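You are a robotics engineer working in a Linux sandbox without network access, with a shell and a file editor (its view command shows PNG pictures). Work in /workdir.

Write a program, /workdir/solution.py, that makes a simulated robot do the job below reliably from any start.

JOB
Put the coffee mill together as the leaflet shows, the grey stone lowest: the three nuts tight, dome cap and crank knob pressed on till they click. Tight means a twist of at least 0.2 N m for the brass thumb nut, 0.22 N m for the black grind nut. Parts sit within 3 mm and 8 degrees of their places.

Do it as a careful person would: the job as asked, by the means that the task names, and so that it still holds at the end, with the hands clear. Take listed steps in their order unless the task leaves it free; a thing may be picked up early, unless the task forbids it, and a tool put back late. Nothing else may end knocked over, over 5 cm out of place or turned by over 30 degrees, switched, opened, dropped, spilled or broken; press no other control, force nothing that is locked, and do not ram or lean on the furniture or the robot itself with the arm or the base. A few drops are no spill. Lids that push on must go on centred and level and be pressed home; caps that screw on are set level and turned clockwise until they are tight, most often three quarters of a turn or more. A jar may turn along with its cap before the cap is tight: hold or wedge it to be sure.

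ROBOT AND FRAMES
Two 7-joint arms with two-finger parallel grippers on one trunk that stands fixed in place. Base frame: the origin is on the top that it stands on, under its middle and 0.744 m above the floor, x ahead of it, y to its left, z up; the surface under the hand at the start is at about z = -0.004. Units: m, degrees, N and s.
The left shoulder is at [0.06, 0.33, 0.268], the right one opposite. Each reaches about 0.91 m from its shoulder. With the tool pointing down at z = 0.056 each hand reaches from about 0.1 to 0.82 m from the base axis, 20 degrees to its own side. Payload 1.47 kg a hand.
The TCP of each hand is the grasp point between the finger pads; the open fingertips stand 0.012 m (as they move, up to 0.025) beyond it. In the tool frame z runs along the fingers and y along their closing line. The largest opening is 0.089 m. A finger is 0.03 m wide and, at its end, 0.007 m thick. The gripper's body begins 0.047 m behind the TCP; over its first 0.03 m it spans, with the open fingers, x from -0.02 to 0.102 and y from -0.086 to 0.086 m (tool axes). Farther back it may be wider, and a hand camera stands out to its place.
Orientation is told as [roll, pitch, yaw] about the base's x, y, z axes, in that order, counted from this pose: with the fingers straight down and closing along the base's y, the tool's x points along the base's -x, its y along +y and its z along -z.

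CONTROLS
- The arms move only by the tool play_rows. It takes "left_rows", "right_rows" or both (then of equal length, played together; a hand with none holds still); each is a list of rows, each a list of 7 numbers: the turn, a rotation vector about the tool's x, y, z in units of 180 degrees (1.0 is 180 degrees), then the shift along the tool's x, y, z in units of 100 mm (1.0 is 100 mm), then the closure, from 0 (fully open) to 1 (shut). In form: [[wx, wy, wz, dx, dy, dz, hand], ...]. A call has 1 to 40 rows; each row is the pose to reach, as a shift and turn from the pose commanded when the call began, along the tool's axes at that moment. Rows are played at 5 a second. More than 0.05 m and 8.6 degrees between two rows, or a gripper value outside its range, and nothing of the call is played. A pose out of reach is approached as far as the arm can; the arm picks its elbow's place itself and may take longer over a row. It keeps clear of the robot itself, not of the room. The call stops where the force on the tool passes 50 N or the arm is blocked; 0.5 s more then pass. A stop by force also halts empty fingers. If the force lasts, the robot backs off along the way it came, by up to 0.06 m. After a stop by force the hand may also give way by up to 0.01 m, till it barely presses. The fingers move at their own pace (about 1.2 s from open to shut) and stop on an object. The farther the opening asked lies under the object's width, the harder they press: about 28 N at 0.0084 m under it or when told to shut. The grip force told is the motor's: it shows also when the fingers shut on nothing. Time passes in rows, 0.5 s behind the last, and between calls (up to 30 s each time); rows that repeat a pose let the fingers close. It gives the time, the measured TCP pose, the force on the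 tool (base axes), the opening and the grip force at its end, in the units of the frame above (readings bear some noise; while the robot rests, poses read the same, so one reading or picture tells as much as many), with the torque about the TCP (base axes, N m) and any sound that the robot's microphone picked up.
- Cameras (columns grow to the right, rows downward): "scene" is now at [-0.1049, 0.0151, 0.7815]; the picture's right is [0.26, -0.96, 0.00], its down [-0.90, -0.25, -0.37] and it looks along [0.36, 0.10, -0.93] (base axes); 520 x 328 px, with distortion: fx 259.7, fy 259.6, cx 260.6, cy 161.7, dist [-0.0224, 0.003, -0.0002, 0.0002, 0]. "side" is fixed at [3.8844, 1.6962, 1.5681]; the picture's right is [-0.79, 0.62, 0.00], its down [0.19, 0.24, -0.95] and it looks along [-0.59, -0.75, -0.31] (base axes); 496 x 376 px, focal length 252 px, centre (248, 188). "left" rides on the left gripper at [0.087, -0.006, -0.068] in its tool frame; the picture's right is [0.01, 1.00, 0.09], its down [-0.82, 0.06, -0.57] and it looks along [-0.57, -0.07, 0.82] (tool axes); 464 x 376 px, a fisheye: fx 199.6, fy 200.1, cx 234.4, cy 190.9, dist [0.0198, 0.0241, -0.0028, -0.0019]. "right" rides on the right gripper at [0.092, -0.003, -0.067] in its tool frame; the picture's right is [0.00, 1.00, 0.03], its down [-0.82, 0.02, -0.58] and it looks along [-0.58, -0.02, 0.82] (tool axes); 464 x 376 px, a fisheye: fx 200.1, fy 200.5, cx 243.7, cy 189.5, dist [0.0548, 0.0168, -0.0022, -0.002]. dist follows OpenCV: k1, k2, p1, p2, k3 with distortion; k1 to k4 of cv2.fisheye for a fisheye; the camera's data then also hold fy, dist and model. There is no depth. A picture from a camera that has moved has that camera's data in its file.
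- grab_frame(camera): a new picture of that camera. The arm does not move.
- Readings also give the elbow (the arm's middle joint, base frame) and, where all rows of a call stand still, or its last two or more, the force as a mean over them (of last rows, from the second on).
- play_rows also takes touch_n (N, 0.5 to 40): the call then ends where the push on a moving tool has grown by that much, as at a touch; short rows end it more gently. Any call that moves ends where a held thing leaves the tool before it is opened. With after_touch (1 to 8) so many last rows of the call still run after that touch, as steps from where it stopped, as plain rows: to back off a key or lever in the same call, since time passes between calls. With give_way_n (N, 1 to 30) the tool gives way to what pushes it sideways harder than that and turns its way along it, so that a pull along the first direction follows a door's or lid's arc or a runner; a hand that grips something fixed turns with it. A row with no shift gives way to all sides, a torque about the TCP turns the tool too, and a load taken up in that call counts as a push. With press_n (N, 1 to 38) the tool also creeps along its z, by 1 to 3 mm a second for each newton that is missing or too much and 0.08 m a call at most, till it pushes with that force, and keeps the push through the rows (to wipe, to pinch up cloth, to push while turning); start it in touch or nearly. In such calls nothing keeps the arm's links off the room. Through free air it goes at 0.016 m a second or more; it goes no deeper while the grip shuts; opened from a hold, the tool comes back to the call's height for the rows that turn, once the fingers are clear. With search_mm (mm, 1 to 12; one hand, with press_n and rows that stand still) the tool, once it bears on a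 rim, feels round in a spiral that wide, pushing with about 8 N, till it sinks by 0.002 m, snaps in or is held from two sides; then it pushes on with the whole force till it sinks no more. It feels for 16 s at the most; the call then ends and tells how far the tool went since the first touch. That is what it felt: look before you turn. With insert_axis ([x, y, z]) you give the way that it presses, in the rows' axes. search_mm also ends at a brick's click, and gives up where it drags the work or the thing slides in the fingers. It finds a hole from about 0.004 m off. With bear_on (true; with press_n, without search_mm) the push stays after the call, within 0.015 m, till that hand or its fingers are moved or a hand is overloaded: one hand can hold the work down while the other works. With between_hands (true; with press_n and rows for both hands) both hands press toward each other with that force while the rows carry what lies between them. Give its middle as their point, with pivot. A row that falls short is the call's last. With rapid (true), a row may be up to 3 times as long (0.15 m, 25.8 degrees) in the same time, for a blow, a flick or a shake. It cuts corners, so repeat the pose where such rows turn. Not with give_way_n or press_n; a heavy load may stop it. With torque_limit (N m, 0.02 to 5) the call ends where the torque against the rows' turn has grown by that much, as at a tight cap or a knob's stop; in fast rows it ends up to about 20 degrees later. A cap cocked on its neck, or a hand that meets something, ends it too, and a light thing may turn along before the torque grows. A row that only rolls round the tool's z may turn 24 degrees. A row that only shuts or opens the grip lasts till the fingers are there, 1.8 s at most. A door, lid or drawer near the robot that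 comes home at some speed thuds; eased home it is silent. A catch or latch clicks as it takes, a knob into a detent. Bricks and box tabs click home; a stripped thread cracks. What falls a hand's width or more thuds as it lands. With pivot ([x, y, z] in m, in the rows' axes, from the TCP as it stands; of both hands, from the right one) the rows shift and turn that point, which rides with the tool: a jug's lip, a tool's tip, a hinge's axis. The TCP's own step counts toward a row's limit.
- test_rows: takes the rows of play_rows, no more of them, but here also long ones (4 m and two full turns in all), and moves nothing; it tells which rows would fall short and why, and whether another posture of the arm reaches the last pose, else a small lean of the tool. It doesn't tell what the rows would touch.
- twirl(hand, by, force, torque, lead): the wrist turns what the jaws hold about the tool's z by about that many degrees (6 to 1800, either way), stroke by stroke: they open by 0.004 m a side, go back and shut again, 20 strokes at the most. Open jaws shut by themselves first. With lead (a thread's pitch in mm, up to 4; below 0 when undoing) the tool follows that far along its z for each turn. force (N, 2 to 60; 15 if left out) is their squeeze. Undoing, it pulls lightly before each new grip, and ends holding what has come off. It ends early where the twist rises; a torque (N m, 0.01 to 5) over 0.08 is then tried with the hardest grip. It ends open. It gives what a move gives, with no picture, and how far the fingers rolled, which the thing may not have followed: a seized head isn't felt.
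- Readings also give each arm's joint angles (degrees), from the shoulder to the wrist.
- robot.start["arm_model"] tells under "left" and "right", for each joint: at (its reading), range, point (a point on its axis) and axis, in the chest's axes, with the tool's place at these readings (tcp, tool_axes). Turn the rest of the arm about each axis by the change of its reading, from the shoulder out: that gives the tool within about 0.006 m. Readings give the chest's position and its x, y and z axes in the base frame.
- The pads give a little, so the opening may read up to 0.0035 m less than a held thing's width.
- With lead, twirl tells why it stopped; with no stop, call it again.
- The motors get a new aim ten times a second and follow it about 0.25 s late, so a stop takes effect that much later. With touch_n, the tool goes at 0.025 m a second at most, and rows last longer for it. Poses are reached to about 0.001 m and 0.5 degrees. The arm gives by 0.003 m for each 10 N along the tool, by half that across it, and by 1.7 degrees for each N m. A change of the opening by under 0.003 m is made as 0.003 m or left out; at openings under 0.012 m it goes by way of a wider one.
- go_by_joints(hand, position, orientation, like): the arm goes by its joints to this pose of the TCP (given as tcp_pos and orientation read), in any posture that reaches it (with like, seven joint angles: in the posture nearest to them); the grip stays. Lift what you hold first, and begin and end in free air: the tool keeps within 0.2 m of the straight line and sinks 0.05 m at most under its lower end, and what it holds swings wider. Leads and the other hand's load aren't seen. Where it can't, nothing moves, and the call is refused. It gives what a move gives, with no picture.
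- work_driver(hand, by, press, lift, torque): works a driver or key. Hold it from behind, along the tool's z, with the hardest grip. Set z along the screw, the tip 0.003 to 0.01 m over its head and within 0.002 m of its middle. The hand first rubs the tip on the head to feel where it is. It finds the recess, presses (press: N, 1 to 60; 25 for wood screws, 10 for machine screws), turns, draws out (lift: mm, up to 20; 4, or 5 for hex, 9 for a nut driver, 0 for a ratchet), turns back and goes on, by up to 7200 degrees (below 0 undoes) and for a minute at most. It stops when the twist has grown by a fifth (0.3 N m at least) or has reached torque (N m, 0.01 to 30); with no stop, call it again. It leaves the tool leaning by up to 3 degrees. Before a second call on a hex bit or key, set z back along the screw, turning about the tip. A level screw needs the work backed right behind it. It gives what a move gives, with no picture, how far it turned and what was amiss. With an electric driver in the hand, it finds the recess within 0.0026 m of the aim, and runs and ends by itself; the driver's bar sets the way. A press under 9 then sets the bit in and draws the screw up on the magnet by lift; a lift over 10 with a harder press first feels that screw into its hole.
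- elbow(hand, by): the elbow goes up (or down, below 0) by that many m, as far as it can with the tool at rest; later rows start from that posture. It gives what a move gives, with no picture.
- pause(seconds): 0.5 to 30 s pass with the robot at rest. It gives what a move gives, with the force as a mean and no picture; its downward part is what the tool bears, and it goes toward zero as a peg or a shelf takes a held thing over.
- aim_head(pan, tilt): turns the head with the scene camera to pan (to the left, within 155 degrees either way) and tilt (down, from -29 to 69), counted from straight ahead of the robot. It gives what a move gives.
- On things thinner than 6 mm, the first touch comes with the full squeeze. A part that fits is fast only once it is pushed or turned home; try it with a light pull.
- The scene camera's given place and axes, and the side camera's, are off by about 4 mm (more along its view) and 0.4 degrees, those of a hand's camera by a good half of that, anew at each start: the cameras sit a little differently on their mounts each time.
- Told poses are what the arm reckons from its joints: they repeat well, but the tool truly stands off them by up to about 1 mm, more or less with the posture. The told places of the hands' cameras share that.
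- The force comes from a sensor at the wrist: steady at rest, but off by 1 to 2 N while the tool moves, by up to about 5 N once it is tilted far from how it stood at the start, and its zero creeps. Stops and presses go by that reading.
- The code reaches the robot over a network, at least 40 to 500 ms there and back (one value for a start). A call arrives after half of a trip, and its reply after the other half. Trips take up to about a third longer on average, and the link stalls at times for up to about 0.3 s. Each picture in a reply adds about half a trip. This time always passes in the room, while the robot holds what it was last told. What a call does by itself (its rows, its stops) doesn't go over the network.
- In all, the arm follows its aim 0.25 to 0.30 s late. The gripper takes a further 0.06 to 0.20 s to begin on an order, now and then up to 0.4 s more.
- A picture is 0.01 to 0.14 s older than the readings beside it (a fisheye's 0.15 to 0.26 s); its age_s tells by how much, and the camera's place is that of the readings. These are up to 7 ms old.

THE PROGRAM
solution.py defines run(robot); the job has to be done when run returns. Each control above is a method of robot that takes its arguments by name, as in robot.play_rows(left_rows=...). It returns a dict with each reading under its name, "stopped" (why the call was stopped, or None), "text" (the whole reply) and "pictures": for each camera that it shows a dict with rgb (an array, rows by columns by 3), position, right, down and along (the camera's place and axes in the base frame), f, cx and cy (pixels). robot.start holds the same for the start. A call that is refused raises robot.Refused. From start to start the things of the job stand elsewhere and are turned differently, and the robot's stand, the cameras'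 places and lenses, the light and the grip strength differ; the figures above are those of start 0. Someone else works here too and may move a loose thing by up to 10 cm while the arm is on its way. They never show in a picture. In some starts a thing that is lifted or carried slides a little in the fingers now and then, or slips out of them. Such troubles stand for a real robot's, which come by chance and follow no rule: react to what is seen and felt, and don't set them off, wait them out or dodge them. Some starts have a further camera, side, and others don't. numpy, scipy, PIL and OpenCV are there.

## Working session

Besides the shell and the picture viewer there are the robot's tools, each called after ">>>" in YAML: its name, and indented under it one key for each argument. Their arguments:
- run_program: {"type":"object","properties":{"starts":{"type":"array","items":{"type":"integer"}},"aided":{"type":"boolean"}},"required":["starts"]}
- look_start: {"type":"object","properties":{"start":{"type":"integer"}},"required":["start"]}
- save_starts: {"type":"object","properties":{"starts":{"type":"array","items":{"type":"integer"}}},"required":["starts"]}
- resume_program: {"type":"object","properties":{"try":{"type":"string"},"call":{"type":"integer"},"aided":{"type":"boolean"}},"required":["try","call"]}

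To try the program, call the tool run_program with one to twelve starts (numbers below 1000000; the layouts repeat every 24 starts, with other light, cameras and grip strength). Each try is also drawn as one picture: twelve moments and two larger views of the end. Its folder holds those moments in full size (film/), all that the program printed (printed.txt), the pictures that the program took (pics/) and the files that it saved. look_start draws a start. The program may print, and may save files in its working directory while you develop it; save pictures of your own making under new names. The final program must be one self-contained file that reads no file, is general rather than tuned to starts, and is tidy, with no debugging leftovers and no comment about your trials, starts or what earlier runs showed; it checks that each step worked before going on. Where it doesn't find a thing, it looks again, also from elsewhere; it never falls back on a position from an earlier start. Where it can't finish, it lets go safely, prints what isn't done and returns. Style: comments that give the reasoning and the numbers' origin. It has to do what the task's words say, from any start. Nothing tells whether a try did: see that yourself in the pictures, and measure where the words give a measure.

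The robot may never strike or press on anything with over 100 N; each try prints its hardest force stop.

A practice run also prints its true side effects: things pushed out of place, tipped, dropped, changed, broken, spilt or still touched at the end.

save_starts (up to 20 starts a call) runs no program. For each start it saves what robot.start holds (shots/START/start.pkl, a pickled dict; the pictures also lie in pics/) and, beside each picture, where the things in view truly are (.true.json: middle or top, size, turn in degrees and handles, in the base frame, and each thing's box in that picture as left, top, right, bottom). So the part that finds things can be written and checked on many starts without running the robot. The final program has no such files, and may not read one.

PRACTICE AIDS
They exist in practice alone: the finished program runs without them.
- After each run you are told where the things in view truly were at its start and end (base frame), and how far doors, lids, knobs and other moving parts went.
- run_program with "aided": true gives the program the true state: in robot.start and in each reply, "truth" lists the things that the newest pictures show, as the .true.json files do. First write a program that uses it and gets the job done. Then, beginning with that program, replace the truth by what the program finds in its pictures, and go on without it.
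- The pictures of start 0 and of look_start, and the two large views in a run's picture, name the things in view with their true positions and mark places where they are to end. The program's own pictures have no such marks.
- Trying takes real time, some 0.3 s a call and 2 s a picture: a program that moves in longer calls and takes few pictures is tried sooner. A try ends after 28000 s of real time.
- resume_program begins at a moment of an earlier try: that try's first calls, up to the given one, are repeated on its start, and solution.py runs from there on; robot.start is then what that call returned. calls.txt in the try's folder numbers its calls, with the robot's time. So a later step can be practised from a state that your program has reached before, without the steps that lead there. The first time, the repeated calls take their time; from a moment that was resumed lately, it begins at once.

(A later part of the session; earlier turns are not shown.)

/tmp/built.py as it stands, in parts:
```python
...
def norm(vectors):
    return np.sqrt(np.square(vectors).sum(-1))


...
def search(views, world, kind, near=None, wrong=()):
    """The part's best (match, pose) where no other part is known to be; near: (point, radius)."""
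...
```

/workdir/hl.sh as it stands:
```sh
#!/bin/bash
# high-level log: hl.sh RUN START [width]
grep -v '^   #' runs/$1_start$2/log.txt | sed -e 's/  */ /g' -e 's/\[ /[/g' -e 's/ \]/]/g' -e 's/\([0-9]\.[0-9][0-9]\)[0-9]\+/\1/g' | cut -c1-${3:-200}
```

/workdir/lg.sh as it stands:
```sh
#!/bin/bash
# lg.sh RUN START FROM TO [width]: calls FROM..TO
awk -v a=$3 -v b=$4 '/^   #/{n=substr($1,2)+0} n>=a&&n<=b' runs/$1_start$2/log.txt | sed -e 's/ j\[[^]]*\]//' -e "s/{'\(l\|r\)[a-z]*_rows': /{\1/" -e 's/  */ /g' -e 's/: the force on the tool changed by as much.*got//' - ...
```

```bash
cd /workdir && ./hl.sh 032 160 150 | grep -n 'thumb\|TROUBLE' | head -60 | cut -c1-130
```

```text
13:seen thumb nut 0.50 [166. -77. 3.] err[0.48 -0.46 -0.49] yaw 32 lean 0/0
14:seen thumb nut 0.50 [166. -77. 3.] err[0.48 -0.46 -0.49] yaw 32 lean 0/0
26:guess thumb nut 0.50 [166. -77. 3.] err[0.48 -0.46 -0.49] yaw 32 lean 0/0
27:close thumb nut 0.31 [167. -77. 3.] err[0.51 -0.41 -0.49] yaw 32 lean 0/0
28:guess thumb nut 0.40 [284. 145. 11.] err[0.15 0.48 -0.02] yaw 64 lean 0/0
29:close thumb nut 0.22 [284. 145. 11.] err[-0.03 0.28 -0.02] yaw 64 lean 0/0
35:PLAN thumb nut right [238.62 40.47] 6.2 [65.91 526.39 34.38 -95.91 -25.] [55.64 339.2 25.91 -55.64 -25.]
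36:close thumb nut 0.14 [284. 145. 11.] err[-0.21 0.34 -0.02] yaw 64 lean 0/0
37:TROUBLE pick thumb nut Moved('it is no longer there')
38:guess thumb nut 0.28 [284. 145. 11.] err[0.1 0.45 -0.02] yaw 64 lean 0/0
39:close thumb nut 0.22 [284. 145. 11.] err[0.05 0.24 -0.02] yaw 64 lean 0/0
40:PLAN thumb nut right [238.62 40.47] 6.2 [65.9 526.38 34.38 84.1 25.] [53.11 353.49 25.91 -38.11 25.]
41:close thumb nut 0.02 [284. 145. 11.] err[0.11 0.31 -0.02] yaw 64 lean 0/0
42:TROUBLE pick thumb nut Moved('it is no longer there')
43:guess thumb nut 0.37 [284. 145. 11.] err[0.06 0.35 -0.02] yaw 64 lean 0/0
44:close thumb nut 0.39 [284. 145. 11.] err[0.06 0.32 -0.02] yaw 64 lean 0/0
45:PLAN thumb nut right [238.62 40.47] 6.3 [65.91 526.46 34.38 84.09 25.] [53.11 353.49 25.91 -38.11 25.]
46:close thumb nut 0.02 [284. 145. 11.] err[0.1 0.21 -0.02] yaw 64 lean 0/0
47:TROUBLE pick thumb nut Moved('it is no longer there')
48:guess thumb nut 0.37 [284. 145. 11.] err[0.07 0.28 -0.02] yaw 64 lean 0/0
49:close thumb nut 0.39 [284. 145. 11.] err[-0.35 0.36 -0.02] yaw 64 lean 0/0
64:TROUBLE pick drawer Moved('it lies otherwise')
70:TROUBLE pick drawer Moved('it lies otherwise')
76:TROUBLE pick drawer Moved('it lies otherwise')
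82:TROUBLE pick drawer Moved('it lies otherwise')
139:PLAN thumb nut left [278.31 116.95] 1.4 [-75.12 427.33 27.4 15.12 15.] [-63.36 521.86 27.4 -26.64 15.]
140:close thumb nut 0.32 [167. -77. 3.] err[1.07 -0.1 -0.49] yaw 32 lean 0/0
141:final thumb nut 0.74 [167. -77. 3.] err[0.84 0.08 -0.49] yaw 32 lean 0/0
142:gripped thumb nut w-2.0
143:inhand thumb nut 0.78 [0. 0. 0. 0.] 0.78 [-0.42 -0.21 -0.79 0.] 0.82
144:arrived thumb nut w-2.0 err[0.07 -0.33 0.15] yaw 38 lean 0/0 | was err[0.07 -0.33 0.15] yaw 38 lean 0/0
145:PLAN thumb nut left mount 0.2 [-63.04 516.1 24.81 -26.96 0.] [-17.55 392.45 129.09 62.55 -0.]
146:close thumb nut 0.45 [295. -129. 3.] err[0.51 0.61 -0.49] yaw 68 lean 0/0
147:final thumb nut 0.82 [295. -129. 3.] err[0.52 0.53 -0.49] yaw 38 lean 0/0
148:gripped thumb nut w-2.0
149:inhand thumb nut 0.79 [0. 0. 0. 0.] 0.79 [-0.33 -0.11 -0.24 0.] 0.82
150:arrived thumb nut w-2.0 err[0.62 -0.46 0.29] yaw 38 lean 0/1 | was err[0.62 -0.46 0.29] yaw 38 lean 0/1
151:gap thumb nut 3 [-0.14 0.11 1.92]
152:seated thumb nut w-2.0
155:PLAN thumb nut right [278.31 116.95] 6.1 [65.95 526.33 34.38 84.05 25.] [40.67 318.34 25.91 4.33 25.]
156:close thumb nut 0.02 [284. 145. 11.] err[-0.18 0.46 -0.02] yaw 64 lean 0/0
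157:TROUBLE pick thumb nut Moved('it is no longer there')
158:guess thumb nut 0.35 [284. 145. 11.] err[0. 0.31 -0.02] yaw 64 lean 0/0
159:close thumb nut 0.39 [284. 146. 11.] err[-0.21 0.6 -0.02] yaw 64 lean 0/0
160:PLAN thumb nut right [278.31 116.95] 6.3 [65.94 526.61 34.38 84.06 25.] [40.67 318.34 25.91 4.33 25.]
161:close thumb nut 0.02 [284. 145. 11.] err[-0.05 0.4 -0.02] yaw 64 lean 0/0
162:TROUBLE pick thumb nut Moved('it is no longer there')
163:guess thumb nut 0.34 [284. 145. 11.] err[0.1 0.24 -0.02] yaw 64 lean 0/0
164:close thumb nut 0.39 [284. 145. 11.] err[0.09 0.38 -0.02] yaw 64 lean 0/0
165:PLAN thumb nut right [278.31 116.95] 6.3 [65.9 526.53 34.38 84.1 25.] [40.67 318.34 25.91 4.33 25.]
166:close thumb nut 0.02 [296. 132. 66.] err[11.7 -12.65 55.03] yaw 64 lean 0/0
167:TROUBLE pick thumb nut Moved('it is no longer there')
168:guess thumb nut 0.35 [284. 145. 11.] err[0.07 0.23 -0.02] yaw 64 lean 0/0
169:close thumb nut 0.38 [284. 145. 11.] err[0.05 0.33 -0.02] yaw 64 lean 0/0
170:PLAN thumb nut right [278.31 116.95] 6.3 [65.91 526.47 34.38 84.09 25.] [40.67 318.34 25.91 4.33 25.]
171:close thumb nut 0.02 [296. 132. 66.] err[12.05 -12.57 55.03] yaw 64 lean 0/0
172:TROUBLE pick thumb nut Moved('it is no longer there')
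173:guess thumb nut 0.33 [284. 145. 11.] err[0.16 0.4 -0.02] yaw 64 lean 0/0
174:close thumb nut 0.38 [284. 145. 11.] err[0.02 0.42 -0.02] yaw 64 lean 0/0
175:PLAN thumb nut right [278.31 116.95] 6.3 [65.91 526.54 34.38 84.09 25.] [40.67 318.34 25.91 4.33 25.]
```

```bash
cd /workdir && ./hl.sh 032 160 150 | sed -n '50,90p' | grep -v '^inhand\|^gripped\|^ test' | cut -c1-130; ./lg.sh 032 158 313 322 150
```

```text
PLAN drawer left [238.62 40.47] 0.9 [-1.6 396.96 28.27 111.69 -0.] [-64.24 405.35 28.27 34.24 0.]
close drawer 0.47 [447. 347. 12.] err[0.36 -0.32 0.04] yaw 0 lean 0/0
final drawer 0.81 [447. 347. 12.] err[0.28 -0.31 0.04] yaw 0 lean 0/0
arrived drawer w-0.5 err[-0.9 -0.1 0.53] yaw 0 lean 0/0 | was err[-0.5 -0.11 -0.24] yaw 0 lean 0/0
PLAN drawer right mount 0.8 [59.15 343.52 28.27 90.85 0.] [68.45 616.97 37.74 70.78 0.]
close drawer 0.62 [263. -51. 12.] err[18.96 -11.1 0.04] yaw 180 lean 0/0
TROUBLE pick drawer Moved('it lies otherwise')
PLAN drawer right mount 2.7 [49.13 349.45 28.27 -79.15 0.] [68.45 616.97 37.74 70.78 0.]
close drawer 0.62 [262. -51. 12.] err[0.21 -0.38 0.04] yaw 0 lean 0/0
TROUBLE pick drawer Moved('it lies otherwise')
PLAN drawer right mount 1.5 [59.04 343.11 28.27 91.07 0.] [68.45 616.97 37.74 70.78 0.]
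close drawer 0.63 [263. -51. 12.] err[19.15 -10.99 0.04] yaw 180 lean 0/0
TROUBLE pick drawer Moved('it lies otherwise')
PLAN drawer right mount 2.7 [49.12 349.65 28.27 -79.16 -0.] [68.45 616.97 37.74 70.78 0.]
close drawer 0.64 [263. -51. 12.] err[0.36 -0.33 0.04] yaw 0 lean 0/0
TROUBLE pick drawer Moved('it lies otherwise')
PLAN drawer right mount 1.5 [59.02 343.21 28.27 91.12 0.] [68.45 616.97 37.74 70.78 0.]
close drawer 0.52 [263. -50. 12.] err[0.52 -0.18 0.04] yaw 0 lean 0/0
final drawer 0.76 [263. -51. 12.] err[0.68 -0.27 0.04] yaw 0 lean 0/0
 #313 t476.7 {r20, touch_n: 6} p[204.2 246.7 42.6] o[-0.1 0.6 -5.1] w60.2 g25.2 F[-0.7 0.1 -0.4] T[-0.03 -0.04 -0.03] stopped in row 8
 #314 t478.0 {r2} p[193.3 247.8 41.3] o[-0.1 0.6 -5.1] w60.2 g25.9 F[0. 0.2 -0.8] T[-0.03 0.01 0.] 
 #315 t482.9 {r20, touch_n: 6} p[251.4 242. 40.6] o[-0.1 0.6 -5.1] w60.2 g25.4 F[-0.4 0.4 -0.4] T[-0.05 -0.04 0.] 
 #316 t484.4 {r1} p[251.1 242. 40.6] o[-0.1 0.6 -5.1] w70.1 g0.0 F[-0.2 0.3 0.2] T[-0.04 -0.03 0.] 
 #317 t486.0 {r3} p[189.5 247.8 40.8] o[-0.1 0.5 -5.1] w70.1 g0.2 F[0.2 0.2 0.1] T[-0.03 0.01 0.] 
TROUBLE put drawer Trouble(no hand can push it shut)
 #318 t487.8 {r4} p[189.7 248.4 83.9] o[0. 0.5 -5.2] w70.4 g0.0 F[0. 0.3 0.] T[-0.04 -0.01 -0.01] right hand out of reach, approached as far as the ar
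TROUBLE put drawer Trouble(no hand can push it shut)
 #319 t489.1 {r4} p[189.7 248.4 83.6] o[0. 0.5 -5.2] w70.1 g0.0 F[0. 0.3 -0.1] T[-0.04 -0.01 -0.01] right hand out of reach, approached as far as the 
TROUBLE put drawer Trouble(no hand can push it shut)
 #320 t490.3 {r4} p[189.7 248.4 83.6] o[0. 0.5 -5.2] w70.1 g0.1 F[0. 0.2 -0.1] T[-0.02 -0.01 -0.01] right hand out of reach, approached as far as the 
noway right [77.36 592.76 83.6 97.44 -0.5] [-135. 400. 420. 0. -0.] 0
END scale 1.075 drawer [-1, -54, 8] 0; grey stone [-166, -67, 0] -21; white stone [-247, -161, 0] -44; sleeve [147, -33, 8] 14; casing [-82, 94, 0] -2
```

```bash
cd /workdir && ./hl.sh 032 151 150 | sed -n '/mounted 2/,$p' | grep -v '^inhand\|^gripped\|^ test\|^END' | head -64| cut -c1-130; echo; ./hl.sh 032 152 150 | sed -n '/mounted 0/,$p' | grep -v '^inhand\|^gripped\|^ test\|^END' | head -18| cut -c1-130
```

```text
STATE call 421 mounted 2 t604.1 r824 cpu74
PLAN sleeve right mount 0.8 [70.36 328.62 76.34 71.38 -0.] [66.82 520.83 139.51 23.85 -0.]
close sleeve 0.24 [169. -21. 34.] err[0.17 0.03 0.18] yaw -3 lean 0/0
final sleeve 0.71 [169. -21. 34.] err[0.24 0.23 0.18] yaw -1 lean 0/0
TROUBLE pick sleeve Trouble('stopped in row 4 (right hand): the held thing left the tool; the commanded pose is now the measured o
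guess sleeve 0.32 [170. -21. 34.] err[0.07 0.34 0.18] yaw -7 lean 0/0
close sleeve 0.32 [170. -21. 34.] err[-0.46 0.29 0.18] yaw 6 lean 0/0
PLAN sleeve right mount 0.4 [70.5 328.11 76.34 -17.86 0.] [66.82 520.83 139.51 23.85 0.]
close sleeve 0.54 [170. -21. 34.] err[-0.47 -0.03 0.18] yaw -1 lean 0/0
final sleeve 0.83 [169. -21. 34.] err[-0.63 -0.12 0.18] yaw 0 lean 0/0
arrived sleeve w0.5 err[-0.13 0.04 0.06] yaw 0 lean 1/0 | was err[-0.51 0.04 0.12] yaw -0 lean 0/0
gap sleeve 3 [-0.17 0.11 3.8]
gap sleeve 3 [0.13 0.11 -0.1]
seated sleeve w0.5
STATE call 501 mounted 3 t715.5 r954 cpu80
PLAN white stone left mount 0.5 [70.17 328.48 20.31 31.48 33.] [-42.63 282.45 90.91 -31.7 33.]
close white stone 0.68 [173. 628. -2.] err[-1.47 0.15 0.41] yaw 2 lean 0/0
final white stone 0.02 [173. 628. -2.] err[-57.46 24.17 0.41] yaw -0 lean 0/0
TROUBLE pick white stone Moved('it is not between the fingers')
PLAN white stone left mount 0.2 [70.13 328.11 20.31 25.57 33.] [-42.63 282.45 90.91 -31.7 33.]
close white stone 0.00 [160. 617. -2.] err[-69.51 12.57 0.41] yaw -14 lean 0/0
TROUBLE pick white stone Moved('it is no longer there')
guess white stone 0.73 [229. 604. -2.] err[-1.21 0.4 0.41] yaw 2 lean 0/0
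close white stone 0.72 [229. 604. -2.] err[-1.06 0.18 0.41] yaw 2 lean 0/0
PLAN white stone left mount 0.3 [58.65 332.39 20.31 8.95 33.] [-43.39 278.53 90.91 -60.93 33.]
close white stone 0.65 [229. 604. -2.] err[-1.16 0.12 0.41] yaw -0 lean 0/0
final white stone 0.80 [229. 604. -2.] err[-1.34 -0.14 0.41] yaw 1 lean 0/0
TROUBLE put white stone Trouble('stopped (left hand): the held thing left the tool; the commanded pose is now the measured one')
guess white stone 0.02 [350. 488. -2.] err[21.97 -34.54 -2.59] yaw 40 lean 0/0
guess white stone 0.21 [666. -107. -2.] err[337.97 -630.03 -2.59] yaw 42 lean 0/0
close white stone 0.00 None 
guess white stone 0.12 [273. 144. 69.] 
TROUBLE confirm white stone Trouble('it was not found')
guess white stone 0.01 [354. 487. -2.] err[26.37 -35.74 -2.59] yaw 44 lean 0/0
guess white stone 0.24 [667. -104. -2.] err[339.37 -626.99 -2.59] yaw 28 lean 0/0
close white stone 0.00 None 
guess white stone 0.22 [262. 143. 69.] 
close white stone 0.08 [273. 139. 69.] err[-55.14 -383.6 68.01] yaw 41 lean 0/0
guess white stone 0.02 [-142. 66. -2.] err[-469.67 -457.18 -2.59] yaw 13 lean 0/0
TROUBLE confirm white stone Trouble('it was not found')
guess white stone 0.01 [355. 487. -2.] err[26.62 -35.87 -2.59] yaw -4 lean 0/0
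guess white stone 0.27 [667. -102. -2.] err[339.22 -624.82 -2.59] yaw 43 lean 0/0
close white stone 0.00 None 
guess white stone 0.21 [262. 143. 69.] 
close white stone 0.08 [272. 139. 69.] err[-56.15 -383.83 68.01] yaw 7 lean 0/0
guess white stone 0.01 [-126. 62. -2.] err[-454.39 -461.48 -2.59] yaw 13 lean 0/0
TROUBLE confirm white stone Trouble('it was not found')
guess white stone 0.01 [355. 487. -2.] err[26.6 -36.01 -2.59] yaw 43 lean 0/0
guess white stone 0.23 [666. -107. -2.] err[338.09 -630.44 -2.59] yaw 44 lean 0/0
close white stone 0.00 None 
guess white stone 0.21 [262. 143. 69.] 
close white stone 0.08 [273. 139. 69.] err[-54.65 -383.86 68.01] yaw 42 lean 0/0
guess white stone 0.01 [-139. -240. -2.] err[-466.85 -763.06 -2.59] yaw -33 lean 0/0
TROUBLE confirm white stone Trouble('it was not found')

STATE call 339 mounted 0 t407.9 r658 cpu91
PLAN drawer right mount 2.1 [37.34 284.76 26.49 -88.92 -25.] [29.24 388.46 35.77 64.69 -25.]
close drawer 0.62 [310. -187. 12.] err[-0.32 -0.04 0.89] yaw 1 lean 0/0
final drawer 0.79 [310. -187. 12.] err[-0.42 -0.14 0.89] yaw 1 lean 0/0
TROUBLE put drawer Trouble('stopped (right hand): the held thing left the tool; the commanded pose is now the measured one')
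guess drawer 0.10 [381. -45. 74.] err[-28.42 125.98 51.03] yaw -40 lean 0/90
guess drawer 0.19 [425. -162. 12.] err[-1.99 0.35 -11.11] yaw -178 lean 0/90
close drawer 0.09 [433. -174. 12.] err[5.79 -11.44 -11.11] yaw 178 lean 0/90
guess drawer 0.11 [317. -19. 74.] err[-104.09 161.54 51.03] yaw 48 lean 0/90
TROUBLE confirm drawer Trouble('it was not found')
guess drawer 0.11 [381. -35. 74.] err[-28.71 135.39 51.03] yaw -41 lean 0/90
guess drawer 0.17 [424. -163. 12.] err[-2.32 -0.41 -11.11] yaw -177 lean 0/90
close drawer 0.11 [433. -174. 12.] err[5.83 -10.85 -11.11] yaw 178 lean 0/90
guess drawer 0.11 [582. -67. 20.] err[171.79 100.89 -2.82] yaw -58 lean 0/90
TROUBLE confirm drawer Trouble('it was not found')
guess drawer 0.13 [415. 23. 74.] err[-15.8 192.12 51.03] yaw 140 lean 0/90
guess drawer 0.19 [425. -162. 12.] err[-1.89 0.23 -11.11] yaw -177 lean 0/90
close drawer 0.10 [432. -174. 12.] err[4.92 -11.17 -11.11] yaw 178 lean 0/90
```

```bash
cd /workdir && cat > t19.py <<'E'
import re,glob,numpy as np
for f in sorted(glob.glob('runs/0[23][0-9]_start*/log.txt')):
    if f<'runs/025': continue
    ls=open(f).read().split('\n'); g=None; name=''
    P=lambda l:(float(re.search(r' t([\d.]+)',l)[1]),np.array(re.search(r' p\[([^]]*)\]',l)[1].split(),float))
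    last=None
    for i,l in enumerate(ls):
        if l.startswith('   #') and ' p[' in l:
            if 'left the tool' in l and g:
                t,p=P(l); print(f[5:17],name,'after %.1fs'%(t-g[0]),'moved %d up %d'%(np.linalg.norm((p-g[1])[:2]),p[2]-g[1][2]),l.split()[3][:5],'|',' '.join(next((x for x in ls[i:] if x.startswith(('guess','close'))),'').split())[6:])
            last=P(l)
        if l.startswith('gripped'): g=last; name=l[8:].split(' w')[0]
E
python t19.py; for s in 031_start{144,145,146,149,150,153,154,155} 032_start{147,148,151,156,158,159,160}; do echo $s $(grep -A28 '^arrived drawer' runs/$s/log.txt | grep "touch_n': [36]}" | sed -E "s/.*touch_n': (.).* p\[ *[-0-9.]+ +[-0-9.]+ +([-0-9.]+) *\].*T\[[^]]*\] j\[[^]]*\] ?(s?).*/\1:\2\3/" | tail -12); done
```

```text
026_start109 worm after 1.8s moved 0 up 30 play_ | worm 0.52 [368. 481. 6.] err[-0.71 -0.06 0.18] yaw -1 lean 90/90
027_start103 drawer after 3.0s moved 0 up 98 play_ | drawer 0.51 [448. 95. 7.] err[-0.04 0.6 0.8 ] yaw -179 lean 0/180
027_start115 drawer after 5.3s moved 106 up 112 play_ | drawer 0.57 [410. -83. 12.] err[-0.33 0.36 0.49] yaw 0 lean 0/0
028_start100 thumb nut after 11.4s moved 247 up 109 play_ | thumb nut 0.34 [286. -42. 7.] err[-0.1 -0.17 -0.26] yaw 175 lean 0/180
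028_start100 thumb nut after 4.1s moved 123 up 51 play_ | thumb nut 0.68 [398. -17. -1.] err[ 0.46 0.57 -0.2 ] yaw -32 lean 0/180
028_start108 knob after 16.6s moved 219 up 191 play_ | 
028_start113 drawer after 4.7s moved 126 up 61 play_ | drawer 0.60 [341. 372. 10.] err[-0.39 0.2 1.28] yaw 0 lean 0/0
028_start113 cap after 30.9s moved 286 up 234 play_ | 
031_start145 hopper after 1.9s moved 0 up 29 play_ | hopper 0.63 [428. 637. 13.] err[-0.33 -0.51 -0.75] yaw 0 lean 0/0
031_start149 casing after 6.2s moved 137 up 54 go_by | casing 0.70 [101. -87. 15.] err[ 0.29 0.56 -0.06] yaw 85 lean 0/0
031_start149 thumb nut after 3.0s moved 0 up 45 go_by | thumb nut 0.63 [ 619. -431. 5.]
031_start153 knob after 7.2s moved 136 up 186 go_by | knob 0.18 [203. 72. 17.] err[ 73.83 448.07 7.65] yaw -70 lean 78/76
031_start155 drawer after 8.8s moved 89 up 43 go_by | drawer 0.57 [221. 281. 14.] err[ 0.34 -0.2 0.08] yaw -0 lean 0/0
032_start151 sleeve after 1.5s moved 0 up 30 play_ | sleeve 0.32 [170. -21. 34.] err[0.07 0.34 0.18] yaw -7 lean 0/0
032_start151 white stone after 4.7s moved 192 up 146 go_by | white stone 0.02 [350. 488. -2.] err[ 21.97 -34.54 -2.59] yaw 40 lean 0/0
032_start152 drawer after 6.9s moved 70 up 87 go_by | drawer 0.10 [381. -45. 74.] err[-28.42 125.98 51.03] yaw -40 lean 0/90
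031_start144 3:29.6s 3:36.7s 6:38.
031_start145 3:29.2s 3:37.3s 6:38.2
031_start146 3:26.s 3:39.1s 6:40.
031_start149 3:38.9s 6:40.7s 6:40.1s 6:40.3s 6:40.1s 6:40.8s 3:31.2s 3:40.s 6:41.2
031_start150 3:19.1s 3:34.2s 6:35.
031_start153 3:37.9s 6:38.7
031_start154 3:36.2s 6:37.1
031_start155 3:30.5s 3:36.7s 6:37.6
032_start147 3:40.8s 6:42.4
032_start148 3:25.7s 3:33.2s 6:34.9s 6:34.8s 6:34.4s 6:35.5s 6:34.1
032_start151 3:30.1s 6:32.3s 6:31.2s 6:31.4s 6:32.6s 6:30.1
032_start156 3:41.s 6:42.6
032_start158 3:27.9s 3:40.7s 6:42.7s 6:42.7s 6:42.s 6:42.6s 6:40.6
032_start159 3:36.7s 6:38.5s 6:37.9s 6:37.9s 6:39.6s 6:37.3
032_start160 3:28.7s 3:37.3s 6:38.7
```

```bash
cd /workdir && sed -n '/^def trace/,$p' src/c_view.py; sed -n '/^class Shape/,$p' src/b_shape.py | grep -A3 'def ' | grep -v '^--' | head -50; sed -n '/^def tool_pose/,/^def [^ts]/p' src/a_geom.py
```

```text
def trace(view, shape, to_camera, blockers=()):
    """blockers: (shape, its pose in the camera's frame) of what may stand in front."""
    index = shape.edges_seen(inverse(to_camera)[:3, 3])
    points = apply(to_camera, shape.edge[index])
    pixels = view.project(points)
    keep = view.free(pixels)
    for other, pose in blockers:
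        back = inverse(pose)
        keep &= ~other.hides(apply(back, points), back[:3, 3])
    index, points, pixels = index[keep], points[keep], pixels[keep]
    along = view.project(points + shape.tangent[index] @ to_camera[:3, :3].T) - pixels
    # A sample speaks for the pixels along its piece of edge, three at the most.
    weights = np.minimum(norm(along) * shape.length[index], 3) / 3
    return Trace(index, pixels, unit(along)[:, ::-1] * [1, -1], weights)


EDGE_SLOPE = 0.035  # relative slope of an edge that counts half; grain gives about a third of it


def nearest_edges(view, found, reach):
    """For each traced point the offset (pixels) to the best edge within reach, and its strength."""
    steps = np.arange(-reach - 0.5, reach + 0.51, 0.5)
    normals = found.normals[:, None]
    slope = view.slope_along(found.pixels[:, None] + steps[:, None] * normals, normals, cv2.INTER_CUBIC)
    inner = slope[:, 1:-1]
    peaks = (inner >= slope[:, :-2]) & (inner > slope[:, 2:])
    best = (inner * peaks * np.exp(-(steps[1:-1] / reach) ** 2)).argmax(1)
    rows = np.arange(len(best))
    before, peak, after = (slope[rows, best + k] for k in range(3))
    offset = steps[best + 1] + 0.25 * np.clip((after - before) / (2 * peak - before - after + 1e-9), -1, 1)
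    return offset, peaks[rows, best] * peak ** 2 / (peak ** 2 + EDGE_SLOPE ** 2)


def fit(sights, spread, reaches=(4, 3, 2, 1.5, 1.5), start=0.0):
    """Robust Gauss-Newton fit of parameters that are expected about 0 with the given spread.

    sights(parameters) lists (view, shape, pose in the camera's frame, blockers)."""
    spread = np.asarray(spread, float)
    values = np.zeros(len(spread)) + start
    for reach in reaches:
        normal, gradient = np.diag(spread ** -2), -values / spread ** 2
        nudged = [sights(values + step) for step in np.diag(spread * 0.01)]
        for k, (view, shape, to_camera, blockers) in enumerate(sights(values)):
            found = trace(view, shape, to_camera, blockers)
            if len(found.index) < 4:
                continue
            offset, strength = nearest_edges(view, found, reach)
            moved = np.array([apply(other[k][2], shape.edge[found.index]) for other in nudged])
            rates = ((view.project(moved) - found.pixels) * found.normals).sum(2).T / (spread * 0.01)
            # Cauchy weights; one edge point is good to about 0.4 pixels.
            weights = found.weights * strength / (1 + (offset / (0.35 * reach)) ** 2) / 0.4 ** 2
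            normal = normal + rates.T @ (rates * weights[:, None])
            gradient = gradient + rates.T @ (weights * offset)
        values = values + np.linalg.solve(normal, gradient)
    return values


def outline_support(views, shape, pose, offsets=np.zeros(3), blockers=()):
    """How well the pictures' edges run along the shape's (-1 to 1), with the pose moved by each of the offsets."""
    total, count = 0.0, 4.0
    for view in views:
        back = inverse(view.camera)
        found = trace(view, shape, back @ pose, [(other, back @ where) for other, where in blockers])
        pixels = found.pixels + view.slides(pose[:3, 3], offsets)
        across = view.slope_along(pixels, found.normals) ** 2
        along = view.slope_along(pixels, found.normals[:, ::-1] * [1, -1]) ** 2
        total = total + (across - along) / (across + along + EDGE_SLOPE ** 2) @ found.weights
        count += found.weights.sum()
    return total / count
    def __init__(self, solids, marks=(), spacing=3.0):
        self.spacing = spacing
        self.corners = [np.asarray(points, float) for points, _ in solids]
        self.planes, edges, skin = [], [], []
    def _edge(self, start, end, face_a, face_b, sharp):
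        length = norm(end - start)
        count = max(1, int(round(length / self.spacing)))
        return [(start + (end - start) * (k + 0.5) / count, (end - start) / length,
    def _hull_edges(self, hull):
        edges, normals = [], hull.equations[:, :3]
        for a, corner in itertools.product(range(len(normals)), range(3)):
            b = hull.neighbors[a, corner]
    def _hull_skin(self, hull, material):
        """Points spread evenly over the faces, by a low-discrepancy sequence."""
        a, b, c = hull.points[hull.simplices].transpose(1, 0, 2)
        area = np.cumsum(norm(np.cross(b - a, c - a)) / 2)
    def scaled(self, factor):
        other = copy.copy(self)
        other.corners = [points * factor for points in self.corners]
        other.planes = [planes * [1, 1, 1, factor] for planes in self.planes]
    def hides(self, points, eye, inset=0.2):
        """Which points the shape hides from the eye (all in the shape's frame)."""
        hidden = np.zeros(len(points), bool)
        for planes in self.planes:
    def edges_seen(self, eye):
        """The indices of the creases and silhouettes that show from the eye."""
        sight = unit(eye - self.edge)
        a, b = (sight * self.face_a).sum(1) > 0, (sight * self.face_b).sum(1) > 0
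    def skin_seen(self, eye):
        index = np.flatnonzero((unit(eye - self.skin) * self.skin_normal).sum(1) > 0.35)
        return index[~self.hides(self.skin[index], eye)]

    def distance(self, points):
        """A lower bound of the points' distance from the shape; below 0 inside it."""
        return np.min([(points @ p[:, :3].T + p[:, 3]).max(1) for p in self.planes], axis=0)
def tool_pose(point, side, tilt=0.0):
    """The tool at a point, its camera toward the azimuth `side`. With tilt 0
    the fingers point down; above 0 the hand leans toward its camera."""
    return shift(*point) @ turn(z=side) @ turn(y=tilt) @ turn(x=180)


def side_and_tilt(tool):
    side = azimuth(tool[:3, 1]) + 90
    return side, float(np.degrees(np.arctan2(-tool[:3, 2] @ heading(side), -tool[2, 2])))
from devlog import *  # DEV
```

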